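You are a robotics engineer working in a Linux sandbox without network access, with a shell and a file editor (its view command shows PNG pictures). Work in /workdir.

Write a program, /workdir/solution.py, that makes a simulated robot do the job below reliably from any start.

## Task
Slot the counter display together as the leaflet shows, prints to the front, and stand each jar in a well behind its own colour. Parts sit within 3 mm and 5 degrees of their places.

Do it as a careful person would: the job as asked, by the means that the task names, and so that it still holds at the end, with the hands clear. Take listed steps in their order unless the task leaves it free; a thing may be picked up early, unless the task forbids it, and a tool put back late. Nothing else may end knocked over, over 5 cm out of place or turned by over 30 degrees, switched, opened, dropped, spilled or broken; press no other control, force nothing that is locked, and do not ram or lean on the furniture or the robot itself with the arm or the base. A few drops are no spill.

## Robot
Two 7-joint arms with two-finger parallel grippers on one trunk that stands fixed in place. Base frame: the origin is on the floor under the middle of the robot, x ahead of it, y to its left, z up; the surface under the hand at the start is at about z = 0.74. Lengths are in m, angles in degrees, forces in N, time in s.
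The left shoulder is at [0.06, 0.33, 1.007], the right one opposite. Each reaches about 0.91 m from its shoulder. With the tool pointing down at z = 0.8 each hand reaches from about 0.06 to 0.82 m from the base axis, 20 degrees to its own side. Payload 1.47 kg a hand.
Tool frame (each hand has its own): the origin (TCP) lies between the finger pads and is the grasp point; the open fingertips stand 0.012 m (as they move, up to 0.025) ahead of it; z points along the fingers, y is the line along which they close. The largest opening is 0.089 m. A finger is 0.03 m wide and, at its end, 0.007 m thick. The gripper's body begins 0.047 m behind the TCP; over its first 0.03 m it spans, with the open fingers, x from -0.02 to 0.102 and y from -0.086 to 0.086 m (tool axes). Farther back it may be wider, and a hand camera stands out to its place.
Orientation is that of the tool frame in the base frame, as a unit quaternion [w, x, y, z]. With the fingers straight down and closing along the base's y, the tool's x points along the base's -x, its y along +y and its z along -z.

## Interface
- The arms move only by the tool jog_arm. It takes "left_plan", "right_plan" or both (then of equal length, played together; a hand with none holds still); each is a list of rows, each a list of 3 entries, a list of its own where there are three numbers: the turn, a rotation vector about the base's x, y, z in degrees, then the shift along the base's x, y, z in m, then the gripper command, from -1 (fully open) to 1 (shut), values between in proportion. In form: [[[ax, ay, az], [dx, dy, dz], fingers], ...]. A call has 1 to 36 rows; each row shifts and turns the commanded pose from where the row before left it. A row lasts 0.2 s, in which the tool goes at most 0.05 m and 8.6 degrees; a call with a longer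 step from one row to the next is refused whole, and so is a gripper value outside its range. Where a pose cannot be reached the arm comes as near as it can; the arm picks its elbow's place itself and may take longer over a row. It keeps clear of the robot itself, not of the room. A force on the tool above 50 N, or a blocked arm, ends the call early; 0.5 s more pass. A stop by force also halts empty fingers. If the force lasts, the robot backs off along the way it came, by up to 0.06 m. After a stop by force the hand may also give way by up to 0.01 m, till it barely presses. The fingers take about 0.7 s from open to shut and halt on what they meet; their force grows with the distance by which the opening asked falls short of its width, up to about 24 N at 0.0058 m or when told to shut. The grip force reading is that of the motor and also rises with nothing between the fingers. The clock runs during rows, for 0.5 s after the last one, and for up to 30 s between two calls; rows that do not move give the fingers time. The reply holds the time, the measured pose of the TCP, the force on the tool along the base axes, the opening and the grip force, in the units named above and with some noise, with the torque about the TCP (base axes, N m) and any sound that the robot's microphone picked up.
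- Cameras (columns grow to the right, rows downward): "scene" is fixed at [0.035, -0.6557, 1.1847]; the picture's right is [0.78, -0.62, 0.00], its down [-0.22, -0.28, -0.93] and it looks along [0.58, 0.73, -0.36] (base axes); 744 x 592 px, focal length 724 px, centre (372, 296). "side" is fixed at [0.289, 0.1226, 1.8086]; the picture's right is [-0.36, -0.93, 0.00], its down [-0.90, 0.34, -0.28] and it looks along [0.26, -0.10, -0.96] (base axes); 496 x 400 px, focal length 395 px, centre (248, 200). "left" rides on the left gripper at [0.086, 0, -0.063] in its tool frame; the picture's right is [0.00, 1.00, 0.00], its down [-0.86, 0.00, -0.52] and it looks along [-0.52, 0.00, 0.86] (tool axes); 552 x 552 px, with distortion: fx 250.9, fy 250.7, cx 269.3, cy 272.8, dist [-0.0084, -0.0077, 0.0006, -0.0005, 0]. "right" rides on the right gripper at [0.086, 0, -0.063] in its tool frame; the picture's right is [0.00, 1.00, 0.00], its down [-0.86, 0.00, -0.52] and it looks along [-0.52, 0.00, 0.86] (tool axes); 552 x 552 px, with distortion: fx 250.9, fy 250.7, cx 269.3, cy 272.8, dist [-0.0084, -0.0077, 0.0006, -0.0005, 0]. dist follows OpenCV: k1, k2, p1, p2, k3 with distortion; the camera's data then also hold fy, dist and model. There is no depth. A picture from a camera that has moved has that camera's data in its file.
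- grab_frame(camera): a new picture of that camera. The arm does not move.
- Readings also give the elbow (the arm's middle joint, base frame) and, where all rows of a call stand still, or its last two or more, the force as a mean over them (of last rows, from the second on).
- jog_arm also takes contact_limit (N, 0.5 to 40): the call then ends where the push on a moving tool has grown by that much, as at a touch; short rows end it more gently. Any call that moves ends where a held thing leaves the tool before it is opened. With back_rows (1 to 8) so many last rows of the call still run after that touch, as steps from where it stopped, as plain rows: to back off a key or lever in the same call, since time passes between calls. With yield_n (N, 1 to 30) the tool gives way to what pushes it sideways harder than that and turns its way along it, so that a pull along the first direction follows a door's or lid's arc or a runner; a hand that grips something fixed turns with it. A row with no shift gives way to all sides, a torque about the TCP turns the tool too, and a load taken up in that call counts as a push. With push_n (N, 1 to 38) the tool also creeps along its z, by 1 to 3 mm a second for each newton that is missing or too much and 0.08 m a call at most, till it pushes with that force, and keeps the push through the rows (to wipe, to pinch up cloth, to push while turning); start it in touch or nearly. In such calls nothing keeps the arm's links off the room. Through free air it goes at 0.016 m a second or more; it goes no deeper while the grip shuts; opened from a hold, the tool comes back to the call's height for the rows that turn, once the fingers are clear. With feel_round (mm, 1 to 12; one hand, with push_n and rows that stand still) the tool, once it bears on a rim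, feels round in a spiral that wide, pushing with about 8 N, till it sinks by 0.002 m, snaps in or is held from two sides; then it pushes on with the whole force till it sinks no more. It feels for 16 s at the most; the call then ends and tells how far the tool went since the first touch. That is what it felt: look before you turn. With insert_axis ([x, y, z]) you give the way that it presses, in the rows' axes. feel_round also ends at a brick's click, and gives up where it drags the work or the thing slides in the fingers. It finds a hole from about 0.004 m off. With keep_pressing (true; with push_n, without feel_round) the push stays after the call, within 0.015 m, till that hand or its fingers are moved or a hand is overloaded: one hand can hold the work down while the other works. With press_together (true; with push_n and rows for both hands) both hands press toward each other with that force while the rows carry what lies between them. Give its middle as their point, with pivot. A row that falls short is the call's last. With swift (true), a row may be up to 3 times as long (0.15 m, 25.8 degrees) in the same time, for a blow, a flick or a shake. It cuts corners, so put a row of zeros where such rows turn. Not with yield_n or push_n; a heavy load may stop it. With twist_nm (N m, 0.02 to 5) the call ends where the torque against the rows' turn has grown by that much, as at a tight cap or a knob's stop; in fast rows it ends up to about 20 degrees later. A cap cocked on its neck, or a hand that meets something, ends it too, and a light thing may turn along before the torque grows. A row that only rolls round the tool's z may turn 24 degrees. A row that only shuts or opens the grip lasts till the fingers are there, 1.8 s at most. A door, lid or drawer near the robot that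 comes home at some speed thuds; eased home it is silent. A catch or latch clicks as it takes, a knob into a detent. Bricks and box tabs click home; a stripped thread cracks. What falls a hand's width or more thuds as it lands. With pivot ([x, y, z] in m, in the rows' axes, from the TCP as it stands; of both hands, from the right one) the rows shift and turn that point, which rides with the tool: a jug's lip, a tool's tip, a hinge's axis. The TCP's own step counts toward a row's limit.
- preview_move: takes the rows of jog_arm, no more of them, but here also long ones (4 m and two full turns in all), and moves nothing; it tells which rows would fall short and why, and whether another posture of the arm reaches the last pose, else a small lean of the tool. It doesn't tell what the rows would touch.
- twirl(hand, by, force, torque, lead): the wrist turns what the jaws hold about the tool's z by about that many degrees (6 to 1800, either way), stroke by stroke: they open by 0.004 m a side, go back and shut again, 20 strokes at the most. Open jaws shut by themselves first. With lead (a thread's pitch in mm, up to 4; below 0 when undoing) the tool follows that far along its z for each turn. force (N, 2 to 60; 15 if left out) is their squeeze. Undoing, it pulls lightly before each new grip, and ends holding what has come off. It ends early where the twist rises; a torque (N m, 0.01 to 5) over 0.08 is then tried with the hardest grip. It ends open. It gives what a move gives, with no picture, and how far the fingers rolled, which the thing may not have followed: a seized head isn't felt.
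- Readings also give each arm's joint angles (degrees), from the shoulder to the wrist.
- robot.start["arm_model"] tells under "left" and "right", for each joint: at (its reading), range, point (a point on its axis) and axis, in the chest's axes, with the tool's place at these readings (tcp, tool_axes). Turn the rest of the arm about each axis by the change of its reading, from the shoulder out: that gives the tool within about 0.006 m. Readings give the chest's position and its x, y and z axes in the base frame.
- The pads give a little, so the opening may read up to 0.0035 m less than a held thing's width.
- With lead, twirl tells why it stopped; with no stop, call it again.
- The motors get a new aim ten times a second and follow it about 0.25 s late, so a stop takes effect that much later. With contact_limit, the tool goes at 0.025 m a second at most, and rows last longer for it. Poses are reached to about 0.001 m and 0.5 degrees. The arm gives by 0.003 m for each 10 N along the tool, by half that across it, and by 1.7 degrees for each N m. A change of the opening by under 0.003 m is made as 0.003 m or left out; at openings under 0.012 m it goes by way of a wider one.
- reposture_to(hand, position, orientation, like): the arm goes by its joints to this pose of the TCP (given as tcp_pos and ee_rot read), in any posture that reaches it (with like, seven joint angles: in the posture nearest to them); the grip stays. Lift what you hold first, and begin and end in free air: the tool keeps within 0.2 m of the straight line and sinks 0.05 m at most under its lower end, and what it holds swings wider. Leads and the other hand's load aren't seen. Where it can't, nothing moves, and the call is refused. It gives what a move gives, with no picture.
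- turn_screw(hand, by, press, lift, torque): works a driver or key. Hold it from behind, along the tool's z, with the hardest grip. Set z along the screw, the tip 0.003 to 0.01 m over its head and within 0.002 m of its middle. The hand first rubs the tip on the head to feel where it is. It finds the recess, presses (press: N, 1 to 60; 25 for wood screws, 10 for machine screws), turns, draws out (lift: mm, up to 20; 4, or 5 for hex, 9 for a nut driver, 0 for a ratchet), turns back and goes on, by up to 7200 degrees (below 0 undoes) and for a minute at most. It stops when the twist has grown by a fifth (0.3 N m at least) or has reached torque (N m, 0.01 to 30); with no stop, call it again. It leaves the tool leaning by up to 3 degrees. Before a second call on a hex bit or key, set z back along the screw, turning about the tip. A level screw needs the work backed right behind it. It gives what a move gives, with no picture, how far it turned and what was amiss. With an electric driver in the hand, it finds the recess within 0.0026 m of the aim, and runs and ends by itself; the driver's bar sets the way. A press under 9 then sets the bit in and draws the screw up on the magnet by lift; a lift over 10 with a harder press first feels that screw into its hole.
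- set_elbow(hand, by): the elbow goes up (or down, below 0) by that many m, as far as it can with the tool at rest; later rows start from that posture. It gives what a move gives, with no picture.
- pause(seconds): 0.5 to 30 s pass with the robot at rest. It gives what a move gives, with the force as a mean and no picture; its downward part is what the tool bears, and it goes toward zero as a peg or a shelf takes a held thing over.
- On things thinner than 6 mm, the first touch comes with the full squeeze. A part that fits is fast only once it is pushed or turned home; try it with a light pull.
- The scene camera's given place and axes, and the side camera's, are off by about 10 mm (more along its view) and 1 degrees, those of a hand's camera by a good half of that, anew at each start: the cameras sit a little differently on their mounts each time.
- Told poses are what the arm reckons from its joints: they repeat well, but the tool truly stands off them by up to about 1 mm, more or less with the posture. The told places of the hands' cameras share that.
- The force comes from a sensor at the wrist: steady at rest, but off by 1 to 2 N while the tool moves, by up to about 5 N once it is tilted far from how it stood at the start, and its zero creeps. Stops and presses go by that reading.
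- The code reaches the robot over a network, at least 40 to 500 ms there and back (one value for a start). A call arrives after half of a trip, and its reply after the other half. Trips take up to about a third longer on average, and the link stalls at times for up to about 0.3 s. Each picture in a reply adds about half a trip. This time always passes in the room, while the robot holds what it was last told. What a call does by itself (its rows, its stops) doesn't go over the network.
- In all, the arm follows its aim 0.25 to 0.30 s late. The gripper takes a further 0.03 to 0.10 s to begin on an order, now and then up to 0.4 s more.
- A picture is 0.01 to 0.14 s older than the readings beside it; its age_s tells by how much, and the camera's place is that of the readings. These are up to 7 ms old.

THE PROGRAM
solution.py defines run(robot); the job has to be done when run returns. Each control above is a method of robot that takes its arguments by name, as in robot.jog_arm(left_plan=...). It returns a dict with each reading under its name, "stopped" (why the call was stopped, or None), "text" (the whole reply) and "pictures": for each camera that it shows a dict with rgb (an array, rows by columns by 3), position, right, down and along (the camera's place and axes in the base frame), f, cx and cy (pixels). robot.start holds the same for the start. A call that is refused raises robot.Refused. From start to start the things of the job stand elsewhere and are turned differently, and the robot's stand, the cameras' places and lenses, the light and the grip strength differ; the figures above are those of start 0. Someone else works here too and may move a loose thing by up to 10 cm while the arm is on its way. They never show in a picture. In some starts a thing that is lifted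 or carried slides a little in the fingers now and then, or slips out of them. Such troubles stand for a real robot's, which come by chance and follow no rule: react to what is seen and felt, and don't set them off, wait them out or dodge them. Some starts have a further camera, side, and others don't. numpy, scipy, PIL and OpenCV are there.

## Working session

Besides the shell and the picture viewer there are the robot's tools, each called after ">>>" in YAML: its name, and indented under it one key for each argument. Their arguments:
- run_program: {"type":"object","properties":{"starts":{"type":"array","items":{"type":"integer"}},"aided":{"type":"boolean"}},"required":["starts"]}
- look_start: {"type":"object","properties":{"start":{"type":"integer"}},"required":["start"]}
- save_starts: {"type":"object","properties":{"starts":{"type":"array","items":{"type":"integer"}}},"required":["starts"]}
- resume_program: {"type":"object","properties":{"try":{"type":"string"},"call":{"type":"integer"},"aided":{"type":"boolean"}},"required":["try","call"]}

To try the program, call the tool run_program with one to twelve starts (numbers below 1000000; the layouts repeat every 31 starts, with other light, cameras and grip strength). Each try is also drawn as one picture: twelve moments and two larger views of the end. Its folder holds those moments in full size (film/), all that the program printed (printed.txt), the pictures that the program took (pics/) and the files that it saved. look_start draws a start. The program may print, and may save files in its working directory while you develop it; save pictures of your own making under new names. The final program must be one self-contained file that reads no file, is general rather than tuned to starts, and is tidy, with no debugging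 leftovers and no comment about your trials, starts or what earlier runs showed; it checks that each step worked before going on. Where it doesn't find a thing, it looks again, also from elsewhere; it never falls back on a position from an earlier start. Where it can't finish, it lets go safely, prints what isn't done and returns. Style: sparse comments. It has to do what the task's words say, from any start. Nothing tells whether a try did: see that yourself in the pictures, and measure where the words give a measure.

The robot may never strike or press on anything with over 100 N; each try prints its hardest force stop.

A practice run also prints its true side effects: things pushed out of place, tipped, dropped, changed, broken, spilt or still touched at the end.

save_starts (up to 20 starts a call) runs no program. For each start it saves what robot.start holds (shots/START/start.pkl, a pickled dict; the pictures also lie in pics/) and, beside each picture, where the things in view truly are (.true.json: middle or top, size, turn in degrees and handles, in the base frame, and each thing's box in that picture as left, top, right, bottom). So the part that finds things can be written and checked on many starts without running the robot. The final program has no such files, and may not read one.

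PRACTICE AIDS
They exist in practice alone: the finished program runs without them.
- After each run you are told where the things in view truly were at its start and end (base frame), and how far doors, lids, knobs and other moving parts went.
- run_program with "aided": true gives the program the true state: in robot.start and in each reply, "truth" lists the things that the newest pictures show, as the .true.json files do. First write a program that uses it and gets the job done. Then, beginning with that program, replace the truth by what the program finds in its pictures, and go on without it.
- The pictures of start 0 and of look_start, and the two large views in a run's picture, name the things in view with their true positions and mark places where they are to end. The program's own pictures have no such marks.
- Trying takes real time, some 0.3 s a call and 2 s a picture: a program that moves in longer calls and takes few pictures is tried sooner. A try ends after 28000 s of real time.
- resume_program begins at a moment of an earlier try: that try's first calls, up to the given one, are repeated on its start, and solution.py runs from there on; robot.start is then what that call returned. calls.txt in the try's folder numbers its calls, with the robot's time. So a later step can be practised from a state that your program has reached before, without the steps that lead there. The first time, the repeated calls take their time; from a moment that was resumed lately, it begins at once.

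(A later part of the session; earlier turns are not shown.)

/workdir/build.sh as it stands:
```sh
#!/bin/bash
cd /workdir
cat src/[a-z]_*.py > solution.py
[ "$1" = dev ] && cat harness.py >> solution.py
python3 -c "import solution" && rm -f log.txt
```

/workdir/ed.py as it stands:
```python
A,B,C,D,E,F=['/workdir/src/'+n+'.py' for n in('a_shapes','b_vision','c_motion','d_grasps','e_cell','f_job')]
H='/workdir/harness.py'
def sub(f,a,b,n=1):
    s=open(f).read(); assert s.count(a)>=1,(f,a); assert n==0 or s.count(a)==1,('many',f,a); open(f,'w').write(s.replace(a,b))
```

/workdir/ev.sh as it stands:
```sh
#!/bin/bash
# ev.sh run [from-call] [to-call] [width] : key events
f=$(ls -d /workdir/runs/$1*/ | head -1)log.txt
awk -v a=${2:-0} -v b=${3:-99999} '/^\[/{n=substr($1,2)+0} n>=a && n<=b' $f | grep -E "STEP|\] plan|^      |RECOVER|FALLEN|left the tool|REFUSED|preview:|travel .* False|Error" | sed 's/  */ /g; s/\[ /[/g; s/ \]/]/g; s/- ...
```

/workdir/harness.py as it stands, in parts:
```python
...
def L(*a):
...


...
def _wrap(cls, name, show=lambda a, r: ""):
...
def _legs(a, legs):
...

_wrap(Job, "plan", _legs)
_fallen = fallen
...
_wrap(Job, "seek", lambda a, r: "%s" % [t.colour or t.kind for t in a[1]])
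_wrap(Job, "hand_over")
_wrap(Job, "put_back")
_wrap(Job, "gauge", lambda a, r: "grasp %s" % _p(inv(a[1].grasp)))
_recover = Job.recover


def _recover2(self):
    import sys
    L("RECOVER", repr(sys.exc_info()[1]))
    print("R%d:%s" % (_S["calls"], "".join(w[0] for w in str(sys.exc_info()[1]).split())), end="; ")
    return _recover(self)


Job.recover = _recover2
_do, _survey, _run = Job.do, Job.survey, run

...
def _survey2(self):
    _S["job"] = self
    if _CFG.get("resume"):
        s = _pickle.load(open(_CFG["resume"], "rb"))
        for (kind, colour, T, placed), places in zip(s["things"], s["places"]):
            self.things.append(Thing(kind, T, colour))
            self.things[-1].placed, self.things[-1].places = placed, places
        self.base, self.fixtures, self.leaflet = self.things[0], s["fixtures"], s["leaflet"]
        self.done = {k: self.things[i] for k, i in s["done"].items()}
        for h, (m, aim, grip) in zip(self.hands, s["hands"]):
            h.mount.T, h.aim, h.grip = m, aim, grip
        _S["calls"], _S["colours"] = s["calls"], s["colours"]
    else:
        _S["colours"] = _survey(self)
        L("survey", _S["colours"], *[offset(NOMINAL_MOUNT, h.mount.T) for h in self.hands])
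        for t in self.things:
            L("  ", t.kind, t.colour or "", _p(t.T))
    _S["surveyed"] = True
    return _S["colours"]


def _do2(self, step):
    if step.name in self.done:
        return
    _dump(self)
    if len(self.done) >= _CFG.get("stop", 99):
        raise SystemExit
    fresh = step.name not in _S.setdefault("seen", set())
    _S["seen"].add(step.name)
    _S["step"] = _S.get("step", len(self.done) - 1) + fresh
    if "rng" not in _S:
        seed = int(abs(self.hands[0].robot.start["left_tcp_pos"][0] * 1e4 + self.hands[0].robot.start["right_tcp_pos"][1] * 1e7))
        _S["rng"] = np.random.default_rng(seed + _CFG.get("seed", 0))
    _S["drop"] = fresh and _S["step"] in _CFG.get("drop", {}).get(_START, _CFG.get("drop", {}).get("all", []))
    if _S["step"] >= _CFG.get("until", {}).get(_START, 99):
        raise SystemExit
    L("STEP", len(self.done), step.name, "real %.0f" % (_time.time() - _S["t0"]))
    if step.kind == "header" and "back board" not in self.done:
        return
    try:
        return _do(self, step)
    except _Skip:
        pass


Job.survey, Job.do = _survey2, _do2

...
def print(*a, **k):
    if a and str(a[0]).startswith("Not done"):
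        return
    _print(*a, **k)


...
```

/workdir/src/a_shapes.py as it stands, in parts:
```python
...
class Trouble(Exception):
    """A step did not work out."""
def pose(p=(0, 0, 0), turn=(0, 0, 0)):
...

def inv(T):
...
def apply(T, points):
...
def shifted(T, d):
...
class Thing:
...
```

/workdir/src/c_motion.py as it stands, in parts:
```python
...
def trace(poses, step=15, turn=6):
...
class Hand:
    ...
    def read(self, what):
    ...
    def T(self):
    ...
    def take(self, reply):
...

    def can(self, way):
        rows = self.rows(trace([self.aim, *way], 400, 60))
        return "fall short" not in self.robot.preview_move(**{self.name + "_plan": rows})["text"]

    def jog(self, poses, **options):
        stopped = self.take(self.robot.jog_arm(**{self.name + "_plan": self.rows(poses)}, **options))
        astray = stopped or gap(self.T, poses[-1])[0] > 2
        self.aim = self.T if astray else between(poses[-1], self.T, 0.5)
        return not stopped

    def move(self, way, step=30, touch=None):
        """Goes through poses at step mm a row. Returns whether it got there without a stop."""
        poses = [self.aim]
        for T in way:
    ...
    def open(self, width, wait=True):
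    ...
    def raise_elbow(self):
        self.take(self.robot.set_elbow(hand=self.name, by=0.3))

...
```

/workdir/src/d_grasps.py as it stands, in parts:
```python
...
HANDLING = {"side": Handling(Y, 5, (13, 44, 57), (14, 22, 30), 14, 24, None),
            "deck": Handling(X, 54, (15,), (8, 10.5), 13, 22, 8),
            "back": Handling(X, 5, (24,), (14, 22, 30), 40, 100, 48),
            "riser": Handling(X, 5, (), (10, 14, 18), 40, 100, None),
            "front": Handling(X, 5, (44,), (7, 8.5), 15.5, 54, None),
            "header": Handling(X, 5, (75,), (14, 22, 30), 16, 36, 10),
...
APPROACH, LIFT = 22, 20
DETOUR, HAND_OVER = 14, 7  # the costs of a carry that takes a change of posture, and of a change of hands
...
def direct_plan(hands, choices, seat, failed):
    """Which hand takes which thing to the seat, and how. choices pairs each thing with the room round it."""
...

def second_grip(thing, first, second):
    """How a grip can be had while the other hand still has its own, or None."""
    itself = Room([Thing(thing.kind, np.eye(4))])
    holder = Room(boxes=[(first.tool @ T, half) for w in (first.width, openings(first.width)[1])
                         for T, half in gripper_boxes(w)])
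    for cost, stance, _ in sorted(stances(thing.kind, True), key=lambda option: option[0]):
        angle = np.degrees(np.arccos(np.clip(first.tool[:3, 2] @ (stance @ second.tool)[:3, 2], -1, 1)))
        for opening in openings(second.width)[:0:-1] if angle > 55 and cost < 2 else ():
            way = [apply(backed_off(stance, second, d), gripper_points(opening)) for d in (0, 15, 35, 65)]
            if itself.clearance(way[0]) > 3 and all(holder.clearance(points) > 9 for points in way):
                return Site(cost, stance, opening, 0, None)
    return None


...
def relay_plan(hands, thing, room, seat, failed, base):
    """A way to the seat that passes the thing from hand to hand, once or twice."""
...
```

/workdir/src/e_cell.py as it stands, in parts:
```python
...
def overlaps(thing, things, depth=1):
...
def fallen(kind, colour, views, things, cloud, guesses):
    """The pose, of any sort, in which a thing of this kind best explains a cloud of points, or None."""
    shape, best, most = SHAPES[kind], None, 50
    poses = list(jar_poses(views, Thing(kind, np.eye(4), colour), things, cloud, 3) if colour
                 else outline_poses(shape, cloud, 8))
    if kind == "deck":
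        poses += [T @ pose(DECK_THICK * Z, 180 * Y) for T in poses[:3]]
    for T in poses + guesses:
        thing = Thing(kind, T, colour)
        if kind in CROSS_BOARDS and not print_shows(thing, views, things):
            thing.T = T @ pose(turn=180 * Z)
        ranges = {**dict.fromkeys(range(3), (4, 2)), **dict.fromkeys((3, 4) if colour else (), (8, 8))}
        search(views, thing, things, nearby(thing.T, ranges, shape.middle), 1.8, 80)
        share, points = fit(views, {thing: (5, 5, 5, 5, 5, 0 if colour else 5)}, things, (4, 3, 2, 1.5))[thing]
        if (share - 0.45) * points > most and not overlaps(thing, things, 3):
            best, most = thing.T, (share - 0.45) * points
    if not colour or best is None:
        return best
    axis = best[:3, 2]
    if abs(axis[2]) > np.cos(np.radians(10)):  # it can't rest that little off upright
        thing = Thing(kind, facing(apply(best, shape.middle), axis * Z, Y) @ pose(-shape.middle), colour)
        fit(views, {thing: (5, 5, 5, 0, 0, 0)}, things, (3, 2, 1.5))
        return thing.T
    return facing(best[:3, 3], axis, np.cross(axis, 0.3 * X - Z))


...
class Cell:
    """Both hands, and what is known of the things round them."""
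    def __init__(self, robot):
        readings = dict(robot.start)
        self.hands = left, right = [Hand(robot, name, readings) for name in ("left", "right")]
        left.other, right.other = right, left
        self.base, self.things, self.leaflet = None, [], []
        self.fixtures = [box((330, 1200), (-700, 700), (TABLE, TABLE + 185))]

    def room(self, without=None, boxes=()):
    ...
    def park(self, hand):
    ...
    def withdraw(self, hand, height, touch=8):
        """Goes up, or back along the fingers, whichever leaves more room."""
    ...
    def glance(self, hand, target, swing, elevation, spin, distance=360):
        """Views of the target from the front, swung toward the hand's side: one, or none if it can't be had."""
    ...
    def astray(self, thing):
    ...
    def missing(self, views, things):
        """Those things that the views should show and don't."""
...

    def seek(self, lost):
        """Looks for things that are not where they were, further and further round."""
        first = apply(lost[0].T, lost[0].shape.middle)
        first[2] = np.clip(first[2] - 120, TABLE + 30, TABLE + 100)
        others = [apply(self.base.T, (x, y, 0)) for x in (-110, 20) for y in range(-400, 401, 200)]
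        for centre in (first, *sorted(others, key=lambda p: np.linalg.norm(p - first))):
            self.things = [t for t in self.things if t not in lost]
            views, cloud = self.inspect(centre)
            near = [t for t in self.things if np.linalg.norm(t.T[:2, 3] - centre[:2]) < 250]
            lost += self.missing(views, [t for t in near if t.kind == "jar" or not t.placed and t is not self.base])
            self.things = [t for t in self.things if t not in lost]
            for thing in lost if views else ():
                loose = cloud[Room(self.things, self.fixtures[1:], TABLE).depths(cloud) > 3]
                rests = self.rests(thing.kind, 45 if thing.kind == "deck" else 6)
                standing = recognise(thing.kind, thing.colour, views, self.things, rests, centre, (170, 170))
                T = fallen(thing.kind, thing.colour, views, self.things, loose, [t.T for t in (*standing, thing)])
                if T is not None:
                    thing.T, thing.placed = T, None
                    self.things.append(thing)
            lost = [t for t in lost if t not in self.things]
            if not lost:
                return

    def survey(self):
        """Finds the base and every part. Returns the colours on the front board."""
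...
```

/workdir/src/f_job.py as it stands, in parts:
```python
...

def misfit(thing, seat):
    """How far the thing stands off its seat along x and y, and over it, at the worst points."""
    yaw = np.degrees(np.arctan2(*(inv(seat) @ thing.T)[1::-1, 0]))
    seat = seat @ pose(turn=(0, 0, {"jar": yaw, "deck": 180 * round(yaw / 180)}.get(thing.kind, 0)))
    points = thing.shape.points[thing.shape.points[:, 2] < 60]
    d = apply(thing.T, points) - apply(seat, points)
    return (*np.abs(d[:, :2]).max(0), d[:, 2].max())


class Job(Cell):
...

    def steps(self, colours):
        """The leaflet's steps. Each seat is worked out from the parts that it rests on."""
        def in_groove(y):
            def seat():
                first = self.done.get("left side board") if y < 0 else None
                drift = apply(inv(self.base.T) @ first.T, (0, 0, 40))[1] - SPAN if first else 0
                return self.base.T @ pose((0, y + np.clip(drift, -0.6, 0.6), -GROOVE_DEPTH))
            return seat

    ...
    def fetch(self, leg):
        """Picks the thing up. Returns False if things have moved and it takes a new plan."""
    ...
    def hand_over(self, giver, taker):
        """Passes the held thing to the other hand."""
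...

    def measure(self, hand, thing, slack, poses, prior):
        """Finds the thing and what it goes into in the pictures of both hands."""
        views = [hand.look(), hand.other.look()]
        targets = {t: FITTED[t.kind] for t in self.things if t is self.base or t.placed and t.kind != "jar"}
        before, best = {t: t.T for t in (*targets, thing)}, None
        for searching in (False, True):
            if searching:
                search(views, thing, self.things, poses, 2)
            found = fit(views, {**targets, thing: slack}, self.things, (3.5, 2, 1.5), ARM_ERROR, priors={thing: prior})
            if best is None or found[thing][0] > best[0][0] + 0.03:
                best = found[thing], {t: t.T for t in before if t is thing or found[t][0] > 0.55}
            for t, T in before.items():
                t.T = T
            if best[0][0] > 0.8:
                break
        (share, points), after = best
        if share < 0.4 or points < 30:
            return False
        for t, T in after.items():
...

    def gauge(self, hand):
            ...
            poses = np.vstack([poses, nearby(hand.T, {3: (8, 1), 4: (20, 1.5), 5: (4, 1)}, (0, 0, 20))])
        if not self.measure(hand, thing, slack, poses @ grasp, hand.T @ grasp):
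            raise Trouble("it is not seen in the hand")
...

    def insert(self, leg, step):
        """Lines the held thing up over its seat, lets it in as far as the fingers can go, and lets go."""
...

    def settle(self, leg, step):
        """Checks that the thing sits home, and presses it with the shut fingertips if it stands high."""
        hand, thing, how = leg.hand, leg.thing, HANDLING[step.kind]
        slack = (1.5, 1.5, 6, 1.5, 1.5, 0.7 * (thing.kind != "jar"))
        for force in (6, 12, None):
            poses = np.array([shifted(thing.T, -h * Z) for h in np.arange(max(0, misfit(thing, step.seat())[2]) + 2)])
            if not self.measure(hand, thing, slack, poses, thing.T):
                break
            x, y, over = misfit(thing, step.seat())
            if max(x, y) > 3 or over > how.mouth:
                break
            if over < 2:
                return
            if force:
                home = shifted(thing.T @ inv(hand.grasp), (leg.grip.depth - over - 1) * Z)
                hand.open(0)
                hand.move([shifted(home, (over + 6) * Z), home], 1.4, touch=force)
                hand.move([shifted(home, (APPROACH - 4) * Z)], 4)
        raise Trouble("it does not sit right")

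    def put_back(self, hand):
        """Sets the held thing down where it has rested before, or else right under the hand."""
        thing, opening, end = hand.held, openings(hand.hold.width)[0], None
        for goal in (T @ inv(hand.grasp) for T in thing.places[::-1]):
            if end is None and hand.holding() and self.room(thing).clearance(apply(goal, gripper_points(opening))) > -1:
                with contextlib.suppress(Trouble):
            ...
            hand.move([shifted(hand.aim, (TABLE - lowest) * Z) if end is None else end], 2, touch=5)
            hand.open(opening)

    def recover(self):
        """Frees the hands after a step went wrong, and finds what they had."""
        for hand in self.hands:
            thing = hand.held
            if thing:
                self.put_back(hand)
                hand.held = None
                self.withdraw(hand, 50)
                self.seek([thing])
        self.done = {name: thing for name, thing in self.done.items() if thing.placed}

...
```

```bash
cd /workdir && cat > e2.py <<'EOF'
from ed import *
s=open(F).read()
a=s.index('def misfit'); b=s.index('    def steps(self')
s=s[:a]+'''def seated(thing, seat):
    """The pose that the thing would have in the seat, turned as it is where that is free."""
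    yaw = np.degrees(np.arctan2(*(inv(seat) @ thing.T)[1::-1, 0]))
    return seat @ pose(turn=(0, 0, {"jar": yaw, "deck": 180 * round(yaw / 180)}.get(thing.kind, 0)))


def misfit(thing, seat):
    """How far the thing stands off its seat along x and y, and over it, at the worst points."""
    points = thing.shape.points[thing.shape.points[:, 2] < 60]
    d = apply(thing.T, points) - apply(seated(thing, seat), points)
    return (*np.abs(d[:, :2]).max(0), d[:, 2].max())


class Job(Cell):
    def __init__(self, robot):
        super().__init__(robot)
        self.steps, self.tries, self.failed = [], collections.Counter(), collections.defaultdict(list)

    @property
    def done(self):
        return {thing.placed: thing for thing in self.things if thing.placed}

'''+s[b:]
s=s.replace('    def steps(self, colours):','    def leaflet_steps(self, colours):')
a=s.index('    def settle(self'); b=s.index('    def put_back')
s=s[:a]+'''    def settle(self, leg, step):
        """Checks that the thing sits home, and presses it with the shut fingertips if it stands high."""
        hand, thing, how = leg.hand, leg.thing, HANDLING[step.kind]
        slack = (1.5, 1.5, 6, 1.5, 1.5, 0.7 * (thing.kind != "jar"))
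        for force in (6, 12, None):
            heights, home = np.arange(max(0, misfit(thing, step.seat())[2]) + 2), seated(thing, step.seat())
            poses = np.array([T for h in heights for T in (shifted(thing.T, -h * Z), shifted(home, h * Z))])
            if not self.measure(hand, thing, slack, poses):
                break
            x, y, over = misfit(thing, step.seat())
            if max(x, y) > 4 or over > how.mouth:
                break
            if over < 2:
                thing.placed = step.name
                return
            if force:
                down = shifted(thing.T @ inv(hand.grasp), (leg.grip.depth - over - 1) * Z)
                hand.open(0)
                hand.move([shifted(down, (over + 6) * Z), down], 1.4, touch=force)
                hand.move([shifted(down, (APPROACH - 4) * Z)], 4)
        thing.T = home
        self.seek([thing])
        raise Trouble("it was not seen to sit right")

'''+s[b:]
s=s.replace('def measure(self, hand, thing, slack, poses, prior):','def measure(self, hand, thing, slack, poses, priors=None):')
s=s.replace('ARM_ERROR, priors={thing: prior})','ARM_ERROR, priors=priors)').replace('poses @ grasp, hand.T @ grasp):','poses @ grasp, {thing: hand.T @ grasp}):')
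a=s.index('        self.done = {name: thing')
s=s[:a]+'''
    def candidates(self, step):
        return [t for t in self.things if (t.kind, t.colour) == (step.kind, step.colour) and not t.placed]

    def plan(self, step):
        """A way to do the step, or none; one that clears up a fallen thing comes first."""
        things, seat, failed = self.candidates(step), step.seat(), self.failed[step.name]
        way_in = [Thing(step.kind, shifted(seat, h * Z)) for h in np.linspace(0, HANDLING[step.kind].hover, 3)]
        blocking = {t for t in self.things if t is not self.base and not t.placed and overlaps(t, way_in)}
        for group in (*([t] for t in things if self.astray(t)), [t for t in things if not self.astray(t)]):
            group = [t for t in group if blocking <= {t}]
            if group:
                plans = [direct_plan(self.hands, [(t, self.room(t)) for t in group], seat, failed)]
                if not plans[0] or effort(plans[0]) > DETOUR:
                    plans.append(relay_plan(self.hands, group[0], self.room(group[0]), seat, failed, self.base.T[:3, 3]))
                if any(plans):
                    return min(filter(None, plans), key=effort)
        return []

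    def attempt(self, step):
        """One try at a step."""
        for thing in self.candidates(step):
            if np.all(np.less(misfit(thing, step.seat()), (4, 4, 2.5))):
                thing.placed = step.name
                return
        self.tries[step.name] += 1
        legs = self.plan(step)
        if not legs:
            self.tries[step.name] += 2
            self.seek([t for t in self.lost + self.things if t.kind == step.kind and not t.placed
                       and t.colour == step.colour])
            raise Trouble("no grip fits" if self.candidates(step) else "it is not to be seen")
        try:
            if self.fetch(legs[0]):
                for giver, taker in zip(legs, legs[1:]):
                    self.hand_over(giver, taker)
                self.insert(legs[-1], step)
                self.settle(legs[-1], step)
        except Trouble:
            self.failed[step.name] += legs
            self.recover()
            raise

    def open_steps(self):
        return [step for step in self.steps if step.name not in self.done]

    def next_step(self):
        """The first open step. A jar that gives trouble waits for the others; a board holds up all the rest."""
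        steps = self.open_steps()
        if steps and steps[0].kind == "jar":
            steps.sort(key=lambda step: self.tries[step.name] // 6)
        return steps[0] if steps and self.tries[steps[0].name] < 9 else None

    def review(self):
        """Looks the display over, and seeks what has been knocked out of it."""
        views = []
        for hand in self.hands[::-1]:
            self.park(hand.other)
            views += self.glance(hand, apply(self.base.T, (0, 0, 90)), 15, 50, 0, 300)
        gone = self.missing(views, [t for t in self.done.values() if t.kind in ("jar", "header")])
        if gone:
            self.seek(gone)

    def work(self):
        self.steps = self.leaflet_steps(self.survey())
        for _ in range(3):
            for step in iter(self.next_step, None):
                try:
                    self.attempt(step)
                except Trouble as trouble:
                    print(f"Trouble with the {step.name}: {trouble}.")
            self.review()
            if not self.next_step():
                return

    def finish(self):
        """Lets go of what is still held and takes the hands away."""
        for hand in self.hands:
            with contextlib.suppress(Trouble):
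                if hand.held:
                    self.put_back(hand)
        for hand in self.hands:
            with contextlib.suppress(Trouble):
                self.park(hand)


def run(robot):
    job = Job(robot)
    try:
        job.work()
    except Trouble as trouble:
        print(f"Stopped: {trouble}.")
    job.finish()
    for name in [step.name for step in job.open_steps()] if job.steps else ["whole job"]:
        print(f"Not done: the {name}.")
'''
s=s.replace('''            hand.open(opening)

    def recover''','''            hand.open(opening)
        hand.held = None
        self.withdraw(hand, 50)

    def recover''').replace('''                self.put_back(hand)
                hand.held = None
                self.withdraw(hand, 50)
''','''                self.put_back(hand)
''')
open(F,'w').write(s)
sub(D,'''def second_grip(''','''def effort(legs):
    return sum(leg.cost for leg in legs) + HAND_OVER * (len(legs) - 1)


def second_grip(''')
sub(E,'self.base, self.things, self.leaflet = None, [], []','self.base, self.things, self.lost, self.leaflet = None, [], [], []')
sub(E,'''        for centre in (first, *sorted(others, key=lambda p: np.linalg.norm(p - first))):
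            self.things = [t for t in self.things if t not in lost]
''','''        for centre in (first, *sorted(others, key=lambda p: np.linalg.norm(p - first))):
            self.forget(lost)
''')
sub(E,'''            self.things = [t for t in self.things if t not in lost]
            for thing in lost if''','''            self.forget(lost)
            for thing in lost if''')
sub(E,'''                    thing.T, thing.placed = T, None
                    self.things.append(thing)
''','''                    thing.T = T
                    self.things.append(thing)
                    self.lost.remove(thing)
''')
sub(E,'''    def seek(self, lost):''','''    def forget(self, things):
        for thing in (t for t in things if t in self.things):
            thing.placed = None
            self.things.remove(thing)
            self.lost.append(thing)

    def seek(self, lost):''')
# refused calls become troubles
sub(C,'''    def can(self, way):
        rows = self.rows(trace([self.aim, *way], 400, 60))
        return "fall short" not in self.robot.preview_move(**{self.name + "_plan": rows})["text"]

    def jog(self, poses, **options):
        stopped = self.take(self.robot.jog_arm(**{self.name + "_plan": self.rows(poses)}, **options))
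''','''    def can(self, way):
        rows = self.rows(trace([self.aim, *way], 400, 60))
        try:
            return "fall short" not in self.robot.preview_move(**{self.name + "_plan": rows})["text"]
        except self.robot.Refused:
            return False

    def jog(self, poses, **options):
        try:
            stopped = self.take(self.robot.jog_arm(**{self.name + "_plan": self.rows(poses)}, **options))
        except self.robot.Refused:
            return False
''')
sub(C,'''        self.take(self.robot.set_elbow(hand=self.name, by=0.3))''','''        with contextlib.suppress(self.robot.Refused):
            self.take(self.robot.set_elbow(hand=self.name, by=0.3))''')
# harness
sub(H,'''_wrap(Job, "plan", _legs)''','''_wrap(Job, "plan", lambda a, r: _legs(a, r) if r else "NONE")''')
sub(H,'_do, _survey, _run = Job.do, Job.survey, run','_do, _survey, _run = Job.attempt, Job.survey, run')
sub(H,'''        self.done = {k: self.things[i] for k, i in s["done"].items()}
''','''        for k, i in s["done"].items():
            self.things[i].placed = k
''')
sub(H,'''    if step.name in self.done:
        return
''','')
sub(H,'''    if step.kind == "header" and "back board" not in self.done:
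        return
    try:
        return _do(self, step)
    except _Skip:
        pass
''','''    return _do(self, step)
''')
sub(H,'Job.survey, Job.do = _survey2, _do2','Job.survey, Job.attempt = _survey2, _do2')
sub(H,'''    if a and str(a[0]).startswith("Not done"):
        return
''','''    if a and str(a[0]).startswith(("Not done", "Trouble with")):
        return L(*a)
''')
sub(H,'''_wrap(Job, "hand_over")''','''_wrap(Job, "hand_over")
_wrap(Job, "review")
_missing = Cell.missing


def _missing2(self, views, things):
    r = _missing(self, views, things)
    if r:
        L("MISSING", [(t.colour or t.kind, t.placed) for t in r])
    return r


Cell.missing = _missing2''')
EOF
python3 e2.py && ./build.sh dev && sed -i 's/RECOVER|FALLEN/RECOVER|MISSING|Trouble with|FALLEN/' ev.sh && grep -n "self.done\[" src/f_job.py
```

```text
41:                a, b = (apply(self.done[side + " side board"].T, (u, 0, engaged)) for side in ("left", "right"))
47:                T = self.done[name].T
```

```bash
cd /workdir && cat > cfg.json <<'EOF'
{"drop": {"5":[], "2":[4], "3":[4], "7":[4], "8":[4], "10":[4], "11":[5], "12":[5], "13":[5], "14":[5], "16":[5], "17":[5]},
 "until": {"5":8, "2":5, "3":5, "7":5, "8":5, "10":5, "11":6, "12":6, "13":6, "14":6, "16":6, "17":6}}
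EOF
```

```text
(no output)
```

>>> run_program:
  starts: [5,2,3,7,8,10,11,12,13,14,16]
  aided: true

```text
start 5: the program ran to its end; ended at 943 s after 511 calls; force stops 0; side effects: none; picture: runs/020_start5/film.png
truly, at the start (base frame, m): stepped side board middle [0.723, -0.107, 0.816], turned -90.0 degrees; stepped side board middle [0.723, -0.155, 0.816], turned -90.0 degrees; jar deck middle [0.541, 0.383, 0.756], turned 97.0 degrees; jar deck middle [0.567, 0.065, 0.756], turned -90.0 degrees; low front board middle [0.635, 0.35, 0.771], turned -90.0 degrees; riser board middle [0.746, 0.35, 0.793], turned -90.0 degrees; tall back board middle [0.802, 0.35, 0.831], turned -90.0 degrees; header sign middle [0.69, 0.35, 0.794], turned -90.0 degrees; pine bath salts jar middle [0.773, -0.227, 0.777], turned -149.0 degrees; lemon bath salts jar middle [0.64, -0.3, 0.777], turned -77.0 degrees; rose bath salts jar middle [0.57, -0.14, 0.777], turned -100.0 degrees; lake bath salts jar middle [0.772, -0.305, 0.777], turned 175.0 degrees; pine bath salts jar middle [0.64, -0.22, 0.777], turned -96.0 degrees; lemon bath salts jar middle [0.71, -0.3, 0.777], turned -69.0 degrees; rose bath salts jar middle [0.71, -0.22, 0.777], turned -92.0 degrees; lake bath salts jar middle [0.57, -0.26, 0.777], turned -115.0 degrees
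truly, at the end (base frame, m): stepped side board middle [0.721, 0.175, 0.822], turned -90.0 degrees; stepped side board middle [0.721, -0.045, 0.822], turned -90.0 degrees; jar deck middle [0.682, 0.065, 0.806], turned 90.0 degrees; jar deck middle [0.756, 0.065, 0.851], turned -90.0 degrees; low front board middle [0.65, 0.065, 0.791], turned -90.0 degrees; riser board middle [0.723, 0.065, 0.813], turned -90.0 degrees; tall back board middle [0.789, 0.065, 0.851], turned -90.0 degrees; header sign middle [0.787, 0.065, 0.952], turned -90.0 degrees; pine bath salts jar middle [0.773, -0.227, 0.777], turned -149.0 degrees; lemon bath salts jar middle [0.64, -0.3, 0.777], turned -77.0 degrees; rose bath salts jar middle [0.57, -0.14, 0.777], turned -100.0 degrees; lake bath salts jar middle [0.772, -0.305, 0.777], turned 175.0 degrees; pine bath salts jar middle [0.64, -0.22, 0.777], turned -96.0 degrees; lemon bath salts jar middle [0.71, -0.3, 0.777], turned -69.0 degrees; rose bath salts jar middle [0.71, -0.22, 0.777], turned -92.0 degrees; lake bath salts jar middle [0.57, -0.26, 0.777], turned -115.0 degrees
relay3; relay3; R273:icnbg; relay2; R286:tohccti; relay3; R511:iwnstsr; done 8 real 1219

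start 2: the program did not end by itself; ended at 168 s after 86 calls; force stops 0; side effects: none; picture: runs/020_start2/film.png
truly, at the start (base frame, m): stepped side board middle [0.623, -0.007, 0.816], turned -90.0 degrees; stepped side board middle [0.623, -0.055, 0.816], turned -90.0 degrees; jar deck middle [0.467, 0.45, 0.756], turned -90.0 degrees; jar deck middle [0.467, 0.165, 0.756], turned -90.0 degrees; low front board middle [0.535, 0.45, 0.771], turned -90.0 degrees; riser board middle [0.646, 0.45, 0.793], turned -90.0 degrees; tall back board middle [0.702, 0.45, 0.831], turned -90.0 degrees; header sign middle [0.59, 0.45, 0.794], turned -90.0 degrees; pine bath salts jar middle [0.68, -0.12, 0.777], turned -104.0 degrees; lemon bath salts jar middle [0.54, -0.2, 0.777], turned -77.0 degrees; rose bath salts jar middle [0.47, -0.04, 0.777], turned -100.0 degrees; lake bath salts jar middle [0.68, -0.2, 0.777], turned -73.0 degrees; pine bath salts jar middle [0.54, -0.12, 0.777], turned -96.0 degrees; lemon bath salts jar middle [0.61, -0.2, 0.777], turned -69.0 degrees; rose bath salts jar middle [0.61, -0.12, 0.777], turned -92.0 degrees; lake bath salts jar middle [0.47, -0.16, 0.777], turned -115.0 degrees
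truly, at the end (base frame, m): stepped side board middle [0.623, -0.007, 0.816], turned -90.0 degrees; stepped side board middle [0.623, -0.055, 0.816], turned -90.0 degrees; jar deck middle [0.467, 0.45, 0.756], turned -90.0 degrees; jar deck middle [0.467, 0.165, 0.756], turned -90.0 degrees; low front board middle [0.535, 0.45, 0.771], turned -90.0 degrees; riser board middle [0.646, 0.45, 0.793], turned -90.0 degrees; tall back board middle [0.702, 0.45, 0.831], turned -90.0 degrees; header sign middle [0.59, 0.45, 0.794], turned -90.0 degrees; pine bath salts jar middle [0.68, -0.12, 0.777], turned -104.0 degrees; lemon bath salts jar middle [0.54, -0.2, 0.777], turned -77.0 degrees; rose bath salts jar middle [0.47, -0.04, 0.777], turned -100.0 degrees; lake bath salts jar middle [0.68, -0.2, 0.777], turned -73.0 degrees; pine bath salts jar middle [0.54, -0.12, 0.777], turned -96.0 degrees; lemon bath salts jar middle [0.61, -0.2, 0.777], turned -69.0 degrees; rose bath salts jar middle [0.61, -0.12, 0.777], turned -92.0 degrees; lake bath salts jar middle [0.47, -0.16, 0.777], turned -115.0 degrees

start 3: the program ran to its end; ended at 641 s after 320 calls; force stops 0; side effects: none; picture: runs/020_start3/film.png
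truly, at the start (base frame, m): stepped side board middle [0.673, -0.107, 0.816], turned -90.0 degrees; stepped side board middle [0.673, -0.155, 0.816], turned -90.0 degrees; jar deck middle [0.517, 0.35, 0.756], turned -90.0 degrees; jar deck middle [0.517, 0.065, 0.756], turned -90.0 degrees; low front board middle [0.585, 0.35, 0.771], turned -90.0 degrees; riser board middle [0.696, 0.35, 0.793], turned -90.0 degrees; tall back board middle [0.752, 0.35, 0.831], turned -90.0 degrees; header sign middle [0.64, 0.35, 0.794], turned -90.0 degrees; pine bath salts jar middle [0.73, -0.22, 0.777], turned -104.0 degrees; lemon bath salts jar middle [0.59, -0.3, 0.777], turned -77.0 degrees; rose bath salts jar middle [0.507, -0.132, 0.777], turned 91.0 degrees; lake bath salts jar middle [0.73, -0.3, 0.777], turned -73.0 degrees; pine bath salts jar middle [0.59, -0.22, 0.777], turned -96.0 degrees; lemon bath salts jar middle [0.647, -0.306, 0.777], turned -19.0 degrees; rose bath salts jar middle [0.66, -0.22, 0.777], turned -92.0 degrees; lake bath salts jar middle [0.49, -0.26, 0.777], turned -145.0 degrees
truly, at the end (base frame, m): stepped side board middle [0.671, 0.175, 0.822], turned -90.0 degrees; stepped side board middle [0.67, -0.045, 0.822], turned -90.0 degrees; jar deck middle [0.706, 0.066, 0.851], turned -90.0 degrees; jar deck middle [0.632, 0.065, 0.806], turned -90.0 degrees; low front board middle [0.585, 0.35, 0.771], turned -90.0 degrees; riser board middle [0.696, 0.35, 0.793], turned -90.0 degrees; tall back board middle [0.562, 0.135, 0.792], turned -90.0 degrees; header sign middle [0.64, 0.35, 0.794], turned -90.0 degrees; pine bath salts jar middle [0.73, -0.22, 0.777], turned -104.0 degrees; lemon bath salts jar middle [0.59, -0.3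, 0.777], turned -77.0 degrees; rose bath salts jar middle [0.507, -0.132, 0.777], turned 91.0 degrees; lake bath salts jar middle [0.73, -0.3, 0.777], turned -73.0 degrees; pine bath salts jar middle [0.59, -0.22, 0.777], turned -96.0 degrees; lemon bath salts jar middle [0.647, -0.306, 0.777], turned -19.0 degrees; rose bath salts jar middle [0.621, -0.265, 0.777], turned -138.0 degrees; lake bath salts jar middle [0.49, -0.26, 0.777], turned -145.0 degrees
R211:tlhwsoiw; done 4 real 803

start 7: the program ran to its end; ended at 519 s after 270 calls; force stops 0; side effects: none; picture: runs/020_start7/film.png
truly, at the start (base frame, m): stepped side board middle [0.673, -0.157, 0.816], turned -90.0 degrees; stepped side board middle [0.673, -0.205, 0.816], turned -90.0 degrees; jar deck middle [0.517, 0.3, 0.756], turned -90.0 degrees; jar deck middle [0.497, 0.006, 0.756], turned 90.0 degrees; low front board middle [0.585, 0.3, 0.771], turned -90.0 degrees; riser board middle [0.696, 0.3, 0.793], turned -90.0 degrees; tall back board middle [0.752, 0.3, 0.831], turned -90.0 degrees; header sign middle [0.64, 0.3, 0.794], turned -90.0 degrees; pine bath salts jar middle [0.73, -0.27, 0.777], turned -104.0 degrees; lemon bath salts jar middle [0.59, -0.35, 0.777], turned -77.0 degrees; rose bath salts jar middle [0.52, -0.19, 0.777], turned -100.0 degrees; lake bath salts jar middle [0.73, -0.35, 0.777], turned -73.0 degrees; pine bath salts jar middle [0.59, -0.27, 0.777], turned -96.0 degrees; lemon bath salts jar middle [0.647, -0.352, 0.777], turned -78.0 degrees; rose bath salts jar middle [0.66, -0.27, 0.777], turned -92.0 degrees; lake bath salts jar middle [0.52, -0.31, 0.777], turned -115.0 degrees
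truly, at the end (base frame, m): stepped side board middle [0.671, 0.125, 0.822], turned -90.0 degrees; stepped side board middle [0.67, -0.095, 0.822], turned -90.0 degrees; jar deck middle [0.706, 0.015, 0.851], turned 90.0 degrees; jar deck middle [0.632, 0.015, 0.806], turned 90.0 degrees; low front board middle [0.585, 0.3, 0.771], turned -90.0 degrees; riser board middle [0.696, 0.3, 0.793], turned -90.0 degrees; tall back board middle [0.738, 0.015, 0.851], turned -90.0 degrees; header sign middle [0.64, 0.3, 0.794], turned -90.0 degrees; pine bath salts jar middle [0.73, -0.27, 0.777], turned -104.0 degrees; lemon bath salts jar middle [0.59, -0.35, 0.777], turned -77.0 degrees; rose bath salts jar middle [0.52, -0.19, 0.777], turned -100.0 degrees; lake bath salts jar middle [0.73, -0.35, 0.777], turned -73.0 degrees; pine bath salts jar middle [0.59, -0.27, 0.777], turned -96.0 degrees; lemon bath salts jar middle [0.647, -0.352, 0.777], turned -78.0 degrees; rose bath salts jar middle [0.66, -0.27, 0.777], turned -92.0 degrees; lake bath salts jar middle [0.52, -0.31, 0.777], turned -115.0 degrees
R219:tlhwsoiw; done 5 real 731

start 8: the program ran to its end; ended at 704 s after 378 calls; force stops 0; side effects: none; picture: runs/020_start8/film.png
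truly, at the start (base frame, m): stepped side board middle [0.673, -0.107, 0.816], turned -90.0 degrees; stepped side board middle [0.673, -0.155, 0.816], turned -90.0 degrees; jar deck middle [0.478, 0.328, 0.756], turned -88.0 degrees; jar deck middle [0.517, 0.065, 0.756], turned -90.0 degrees; low front board middle [0.585, 0.35, 0.771], turned -90.0 degrees; riser board middle [0.696, 0.35, 0.793], turned -90.0 degrees; tall back board middle [0.752, 0.35, 0.831], turned -90.0 degrees; header sign middle [0.64, 0.35, 0.794], turned -90.0 degrees; pine bath salts jar middle [0.73, -0.22, 0.777], turned -104.0 degrees; lemon bath salts jar middle [0.59, -0.3, 0.777], turned -77.0 degrees; rose bath salts jar middle [0.52, -0.14, 0.777], turned -100.0 degrees; lake bath salts jar middle [0.73, -0.3, 0.777], turned -73.0 degrees; pine bath salts jar middle [0.59, -0.22, 0.777], turned -96.0 degrees; lemon bath salts jar middle [0.66, -0.3, 0.777], turned -69.0 degrees; rose bath salts jar middle [0.66, -0.22, 0.777], turned -92.0 degrees; lake bath salts jar middle [0.52, -0.26, 0.777], turned -115.0 degrees
truly, at the end (base frame, m): stepped side board middle [0.671, 0.175, 0.822], turned -90.0 degrees; stepped side board middle [0.67, -0.045, 0.822], turned -90.0 degrees; jar deck middle [0.705, 0.066, 0.851], turned 90.0 degrees; jar deck middle [0.632, 0.065, 0.806], turned -90.0 degrees; low front board middle [0.585, 0.35, 0.771], turned -90.0 degrees; riser board middle [0.699, 0.35, 0.794], turned -90.0 degrees; tall back board middle [0.739, 0.065, 0.851], turned -90.0 degrees; header sign middle [0.64, 0.35, 0.794], turned -90.0 degrees; pine bath salts jar middle [0.73, -0.22, 0.777], turned -104.0 degrees; lemon bath salts jar middle [0.59, -0.3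, 0.777], turned -77.0 degrees; rose bath salts jar middle [0.52, -0.14, 0.777], turned -100.0 degrees; lake bath salts jar middle [0.73, -0.3, 0.777], turned -73.0 degrees; pine bath salts jar middle [0.59, -0.22, 0.777], turned -96.0 degrees; lemon bath salts jar middle [0.66, -0.3, 0.777], turned -69.0 degrees; rose bath salts jar middle [0.66, -0.22, 0.777], turned -92.0 degrees; lake bath salts jar middle [0.52, -0.26, 0.777], turned -115.0 degrees
R183:iinsith; R258:tlhwsoiw; done 5 real 907

start 10: the program ran to its end; ended at 455 s after 258 calls; force stops 0; side effects: none; picture: runs/020_start10/film.png
truly, at the start (base frame, m): stepped side board middle [0.623, -0.207, 0.816], turned -90.0 degrees; stepped side board middle [0.623, -0.255, 0.816], turned -90.0 degrees; jar deck middle [0.467, 0.25, 0.756], turned -90.0 degrees; jar deck middle [0.467, -0.035, 0.756], turned -90.0 degrees; low front board middle [0.535, 0.25, 0.771], turned -90.0 degrees; riser board middle [0.646, 0.25, 0.793], turned -90.0 degrees; tall back board middle [0.702, 0.25, 0.831], turned -90.0 degrees; header sign middle [0.59, 0.25, 0.794], turned -90.0 degrees; pine bath salts jar middle [0.68, -0.32, 0.777], turned -104.0 degrees; lemon bath salts jar middle [0.54, -0.4, 0.777], turned -77.0 degrees; rose bath salts jar middle [0.47, -0.24, 0.777], turned -100.0 degrees; lake bath salts jar middle [0.675, -0.413, 0.777], turned 15.0 degrees; pine bath salts jar middle [0.551, -0.315, 0.777], turned -128.0 degrees; lemon bath salts jar middle [0.61, -0.4, 0.777], turned -69.0 degrees; rose bath salts jar middle [0.61, -0.32, 0.777], turned -92.0 degrees; lake bath salts jar middle [0.47, -0.36, 0.777], turned -115.0 degrees
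truly, at the end (base frame, m): stepped side board middle [0.621, 0.075, 0.822], turned -90.0 degrees; stepped side board middle [0.62, -0.145, 0.822], turned -90.0 degrees; jar deck middle [0.656, -0.035, 0.851], turned -90.0 degrees; jar deck middle [0.582, -0.036, 0.806], turned -90.0 degrees; low front board middle [0.535, 0.25, 0.771], turned -90.0 degrees; riser board middle [0.643, 0.25, 0.794], turned -90.0 degrees; tall back board middle [0.689, -0.035, 0.851], turned -90.0 degrees; header sign middle [0.59, 0.25, 0.794], turned -90.0 degrees; pine bath salts jar middle [0.68, -0.32, 0.777], turned -104.0 degrees; lemon bath salts jar middle [0.54, -0.4, 0.777], turned -77.0 degrees; rose bath salts jar middle [0.47, -0.24, 0.777], turned -100.0 degrees; lake bath salts jar middle [0.675, -0.413, 0.777], turned 15.0 degrees; pine bath salts jar middle [0.551, -0.315, 0.777], turned -128.0 degrees; lemon bath salts jar middle [0.61, -0.4, 0.777], turned -69.0 degrees; rose bath salts jar middle [0.61, -0.32, 0.777], turned -92.0 degrees; lake bath salts jar middle [0.47, -0.36, 0.777], turned -115.0 degrees
R206:tlhwsoiw; done 5 real 683

start 11: the program ran to its end; ended at 536 s after 301 calls; force stops 0; side effects: none; picture: runs/020_start11/film.png
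truly, at the start (base frame, m): stepped side board middle [0.623, -0.107, 0.816], turned -90.0 degrees; stepped side board middle [0.623, -0.155, 0.816], turned -90.0 degrees; jar deck middle [0.483, 0.401, 0.756], turned 86.0 degrees; jar deck middle [0.467, 0.065, 0.756], turned -90.0 degrees; low front board middle [0.535, 0.35, 0.771], turned -90.0 degrees; riser board middle [0.646, 0.35, 0.793], turned -90.0 degrees; tall back board middle [0.702, 0.35, 0.831], turned -90.0 degrees; header sign middle [0.59, 0.35, 0.794], turned -90.0 degrees; pine bath salts jar middle [0.696, -0.224, 0.777], turned -166.0 degrees; lemon bath salts jar middle [0.54, -0.3, 0.777], turned -77.0 degrees; rose bath salts jar middle [0.47, -0.14, 0.777], turned -100.0 degrees; lake bath salts jar middle [0.68, -0.3, 0.777], turned -73.0 degrees; pine bath salts jar middle [0.549, -0.23, 0.777], turned 125.0 degrees; lemon bath salts jar middle [0.61, -0.3, 0.777], turned -69.0 degrees; rose bath salts jar middle [0.61, -0.22, 0.777], turned -92.0 degrees; lake bath salts jar middle [0.469, -0.273, 0.777], turned -148.0 degrees
truly, at the end (base frame, m): stepped side board middle [0.621, 0.175, 0.822], turned -90.0 degrees; stepped side board middle [0.621, -0.045, 0.822], turned -90.0 degrees; jar deck middle [0.656, 0.065, 0.851], turned 90.0 degrees; jar deck middle [0.582, 0.065, 0.806], turned -90.0 degrees; low front board middle [0.535, 0.35, 0.771], turned -90.0 degrees; riser board middle [0.623, 0.065, 0.813], turned -90.0 degrees; tall back board middle [0.688, 0.065, 0.851], turned -90.0 degrees; header sign middle [0.59, 0.35, 0.794], turned -90.0 degrees; pine bath salts jar middle [0.696, -0.224, 0.777], turned -166.0 degrees; lemon bath salts jar middle [0.54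, -0.3, 0.777], turned -77.0 degrees; rose bath salts jar middle [0.47, -0.14, 0.777], turned -100.0 degrees; lake bath salts jar middle [0.68, -0.3, 0.777], turned -73.0 degrees; pine bath salts jar middle [0.549, -0.23, 0.777], turned 125.0 degrees; lemon bath salts jar middle [0.61, -0.3, 0.777], turned -69.0 degrees; rose bath salts jar middle [0.61, -0.22, 0.777], turned -92.0 degrees; lake bath salts jar middle [0.469, -0.273, 0.777], turned -148.0 degrees
R254:tlhwsoiw; done 6 real 764

start 12: the program ran to its end; ended at 1844 s after 1000 calls; force stops 0; side effects: none; picture: runs/020_start12/film.png
truly, at the start (base frame, m): stepped side board middle [0.623, -0.157, 0.816], turned -90.0 degrees; stepped side board middle [0.623, -0.205, 0.816], turned -90.0 degrees; jar deck middle [0.467, 0.3, 0.756], turned -90.0 degrees; jar deck middle [0.467, 0.015, 0.756], turned -90.0 degrees; low front board middle [0.535, 0.3, 0.771], turned -90.0 degrees; riser board middle [0.646, 0.3, 0.793], turned -90.0 degrees; tall back board middle [0.702, 0.3, 0.831], turned -90.0 degrees; header sign middle [0.59, 0.3, 0.794], turned -90.0 degrees; pine bath salts jar middle [0.668, -0.285, 0.777], turned -61.0 degrees; lemon bath salts jar middle [0.54, -0.35, 0.777], turned -77.0 degrees; rose bath salts jar middle [0.47, -0.19, 0.777], turned -100.0 degrees; lake bath salts jar middle [0.68, -0.35, 0.777], turned -73.0 degrees; pine bath salts jar middle [0.54, -0.27, 0.777], turned -96.0 degrees; lemon bath salts jar middle [0.61, -0.35, 0.777], turned -69.0 degrees; rose bath salts jar middle [0.61, -0.27, 0.777], turned -92.0 degrees; lake bath salts jar middle [0.47, -0.31, 0.777], turned -115.0 degrees
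truly, at the end (base frame, m): stepped side board middle [0.62, 0.125, 0.822], turned -90.0 degrees; stepped side board middle [0.621, -0.095, 0.822], turned -90.0 degrees; jar deck middle [0.656, 0.015, 0.851], turned -90.0 degrees; jar deck middle [0.582, 0.015, 0.806], turned -90.0 degrees; low front board middle [0.535, 0.3, 0.771], turned -90.0 degrees; riser board middle [0.606, 0.3, 0.791], turned -90.0 degrees; tall back board middle [0.688, 0.016, 0.851], turned -90.0 degrees; header sign middle [0.588, 0.3, 0.795], turned -90.0 degrees; pine bath salts jar middle [0.668, -0.285, 0.777], turned -61.0 degrees; lemon bath salts jar middle [0.54, -0.35, 0.777], turned -77.0 degrees; rose bath salts jar middle [0.47, -0.19, 0.777], turned -100.0 degrees; lake bath salts jar middle [0.68, -0.35, 0.777], turned -73.0 degrees; pine bath salts jar middle [0.54, -0.27, 0.777], turned -96.0 degrees; lemon bath salts jar middle [0.61, -0.35, 0.777], turned -69.0 degrees; rose bath salts jar middle [0.61, -0.27, 0.777], turned -92.0 degrees; lake bath salts jar middle [0.47, -0.31, 0.777], turned -115.0 degrees
R120:icnbg; R268:tlhwsoiw; relay2; R800:tinwti; done 5 real 1899

start 13: the program did not end by itself; ended at 161 s after 88 calls; force stops 0; side effects: none; picture: runs/020_start13/film.png
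truly, at the start (base frame, m): stepped side board middle [0.673, -0.007, 0.816], turned -90.0 degrees; stepped side board middle [0.673, -0.055, 0.816], turned -90.0 degrees; jar deck middle [0.517, 0.45, 0.756], turned -90.0 degrees; jar deck middle [0.517, 0.165, 0.756], turned -90.0 degrees; low front board middle [0.585, 0.45, 0.771], turned -90.0 degrees; riser board middle [0.696, 0.45, 0.793], turned -90.0 degrees; tall back board middle [0.752, 0.45, 0.831], turned -90.0 degrees; header sign middle [0.64, 0.45, 0.794], turned -90.0 degrees; pine bath salts jar middle [0.73, -0.12, 0.777], turned -104.0 degrees; lemon bath salts jar middle [0.59, -0.2, 0.777], turned -77.0 degrees; rose bath salts jar middle [0.501, -0.059, 0.777], turned 139.0 degrees; lake bath salts jar middle [0.73, -0.2, 0.777], turned -73.0 degrees; pine bath salts jar middle [0.59, -0.12, 0.777], turned -96.0 degrees; lemon bath salts jar middle [0.66, -0.2, 0.777], turned -69.0 degrees; rose bath salts jar middle [0.66, -0.12, 0.777], turned -92.0 degrees; lake bath salts jar middle [0.522, -0.146, 0.777], turned 74.0 degrees
truly, at the end (base frame, m): stepped side board middle [0.673, -0.007, 0.816], turned -90.0 degrees; stepped side board middle [0.673, -0.055, 0.816], turned -90.0 degrees; jar deck middle [0.517, 0.45, 0.756], turned -90.0 degrees; jar deck middle [0.517, 0.165, 0.756], turned -90.0 degrees; low front board middle [0.585, 0.45, 0.771], turned -90.0 degrees; riser board middle [0.696, 0.45, 0.793], turned -90.0 degrees; tall back board middle [0.752, 0.45, 0.831], turned -90.0 degrees; header sign middle [0.64, 0.45, 0.794], turned -90.0 degrees; pine bath salts jar middle [0.73, -0.12, 0.777], turned -104.0 degrees; lemon bath salts jar middle [0.59, -0.2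, 0.777], turned -77.0 degrees; rose bath salts jar middle [0.501, -0.059, 0.777], turned 139.0 degrees; lake bath salts jar middle [0.73, -0.2, 0.777], turned -73.0 degrees; pine bath salts jar middle [0.59, -0.12, 0.777], turned -96.0 degrees; lemon bath salts jar middle [0.66, -0.2, 0.777], turned -69.0 degrees; rose bath salts jar middle [0.66, -0.12, 0.777], turned -92.0 degrees; lake bath salts jar middle [0.522, -0.146, 0.777], turned 74.0 degrees

start 14: the program ran to its end; ended at 675 s after 343 calls; force stops 0; side effects: none; picture: runs/020_start14/film.png
truly, at the start (base frame, m): stepped side board middle [0.623, -0.157, 0.816], turned -90.0 degrees; stepped side board middle [0.623, -0.205, 0.816], turned -90.0 degrees; jar deck middle [0.449, 0.315, 0.756], turned 103.0 degrees; jar deck middle [0.467, 0.015, 0.756], turned -90.0 degrees; low front board middle [0.535, 0.3, 0.771], turned -90.0 degrees; riser board middle [0.646, 0.3, 0.793], turned -90.0 degrees; tall back board middle [0.702, 0.3, 0.831], turned -90.0 degrees; header sign middle [0.59, 0.3, 0.794], turned -90.0 degrees; pine bath salts jar middle [0.7, -0.276, 0.777], turned 180.0 degrees; lemon bath salts jar middle [0.54, -0.35, 0.777], turned -77.0 degrees; rose bath salts jar middle [0.46, -0.217, 0.777], turned -80.0 degrees; lake bath salts jar middle [0.68, -0.35, 0.777], turned -73.0 degrees; pine bath salts jar middle [0.54, -0.27, 0.777], turned -96.0 degrees; lemon bath salts jar middle [0.61, -0.35, 0.777], turned -69.0 degrees; rose bath salts jar middle [0.609, -0.283, 0.777], turned 135.0 degrees; lake bath salts jar middle [0.47, -0.31, 0.777], turned -115.0 degrees
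truly, at the end (base frame, m): stepped side board middle [0.62, 0.125, 0.822], turned -90.0 degrees; stepped side board middle [0.62, -0.095, 0.822], turned -90.0 degrees; jar deck middle [0.656, 0.016, 0.851], turned 90.0 degrees; jar deck middle [0.581, 0.016, 0.806], turned -90.0 degrees; low front board middle [0.535, 0.3, 0.771], turned -90.0 degrees; riser board middle [0.69, 0.3, 0.765], turned -90.0 degrees; tall back board middle [0.688, 0.015, 0.851], turned -90.0 degrees; header sign middle [0.59, 0.3, 0.794], turned -90.0 degrees; pine bath salts jar middle [0.7, -0.276, 0.777], turned 180.0 degrees; lemon bath salts jar middle [0.54, -0.35, 0.777], turned -77.0 degrees; rose bath salts jar middle [0.46, -0.217, 0.777], turned -80.0 degrees; lake bath salts jar middle [0.68, -0.35, 0.777], turned -73.0 degrees; pine bath salts jar middle [0.54, -0.27, 0.777], turned -96.0 degrees; lemon bath salts jar middle [0.61, -0.35, 0.777], turned -69.0 degrees; rose bath salts jar middle [0.609, -0.283, 0.777], turned 135.0 degrees; lake bath salts jar middle [0.47, -0.31, 0.777], turned -115.0 degrees
R236:tlhwsoiw; done 5 real 851

start 16: the program ran to its end; ended at 755 s after 413 calls; force stops 0; side effects: none; picture: runs/020_start16/film.png
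truly, at the start (base frame, m): stepped side board middle [0.673, -0.057, 0.816], turned -90.0 degrees; stepped side board middle [0.673, -0.105, 0.816], turned -90.0 degrees; jar deck middle [0.515, 0.432, 0.756], turned -91.0 degrees; jar deck middle [0.517, 0.115, 0.756], turned -90.0 degrees; low front board middle [0.585, 0.4, 0.771], turned -90.0 degrees; riser board middle [0.696, 0.4, 0.793], turned -90.0 degrees; tall back board middle [0.752, 0.4, 0.831], turned -90.0 degrees; header sign middle [0.64, 0.4, 0.794], turned -90.0 degrees; pine bath salts jar middle [0.73, -0.17, 0.777], turned -104.0 degrees; lemon bath salts jar middle [0.59, -0.25, 0.777], turned -77.0 degrees; rose bath salts jar middle [0.522, -0.107, 0.777], turned -38.0 degrees; lake bath salts jar middle [0.746, -0.267, 0.777], turned 171.0 degrees; pine bath salts jar middle [0.59, -0.17, 0.777], turned -96.0 degrees; lemon bath salts jar middle [0.66, -0.25, 0.777], turned -69.0 degrees; rose bath salts jar middle [0.66, -0.17, 0.777], turned -92.0 degrees; lake bath salts jar middle [0.52, -0.21, 0.777], turned -115.0 degrees
truly, at the end (base frame, m): stepped side board middle [0.67, 0.225, 0.822], turned -90.0 degrees; stepped side board middle [0.67, 0.005, 0.822], turned -90.0 degrees; jar deck middle [0.706, 0.115, 0.851], turned -90.0 degrees; jar deck middle [0.632, 0.115, 0.806], turned -90.0 degrees; low front board middle [0.585, 0.4, 0.771], turned -90.0 degrees; riser board middle [0.672, 0.115, 0.813], turned -90.0 degrees; tall back board middle [0.738, 0.115, 0.851], turned -90.0 degrees; header sign middle [0.64, 0.4, 0.794], turned -90.0 degrees; pine bath salts jar middle [0.73, -0.17, 0.777], turned -104.0 degrees; lemon bath salts jar middle [0.59, -0.25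, 0.777], turned -77.0 degrees; rose bath salts jar middle [0.522, -0.107, 0.777], turned -38.0 degrees; lake bath salts jar middle [0.746, -0.267, 0.777], turned 171.0 degrees; pine bath salts jar middle [0.59, -0.17, 0.777], turned -96.0 degrees; lemon bath salts jar middle [0.66, -0.25, 0.777], turned -69.0 degrees; rose bath salts jar middle [0.66, -0.17, 0.777], turned -92.0 degrees; lake bath salts jar middle [0.52, -0.21, 0.777], turned -115.0 degrees
R272:idngi; R367:tlhwsoiw; done 6 real 1018
```

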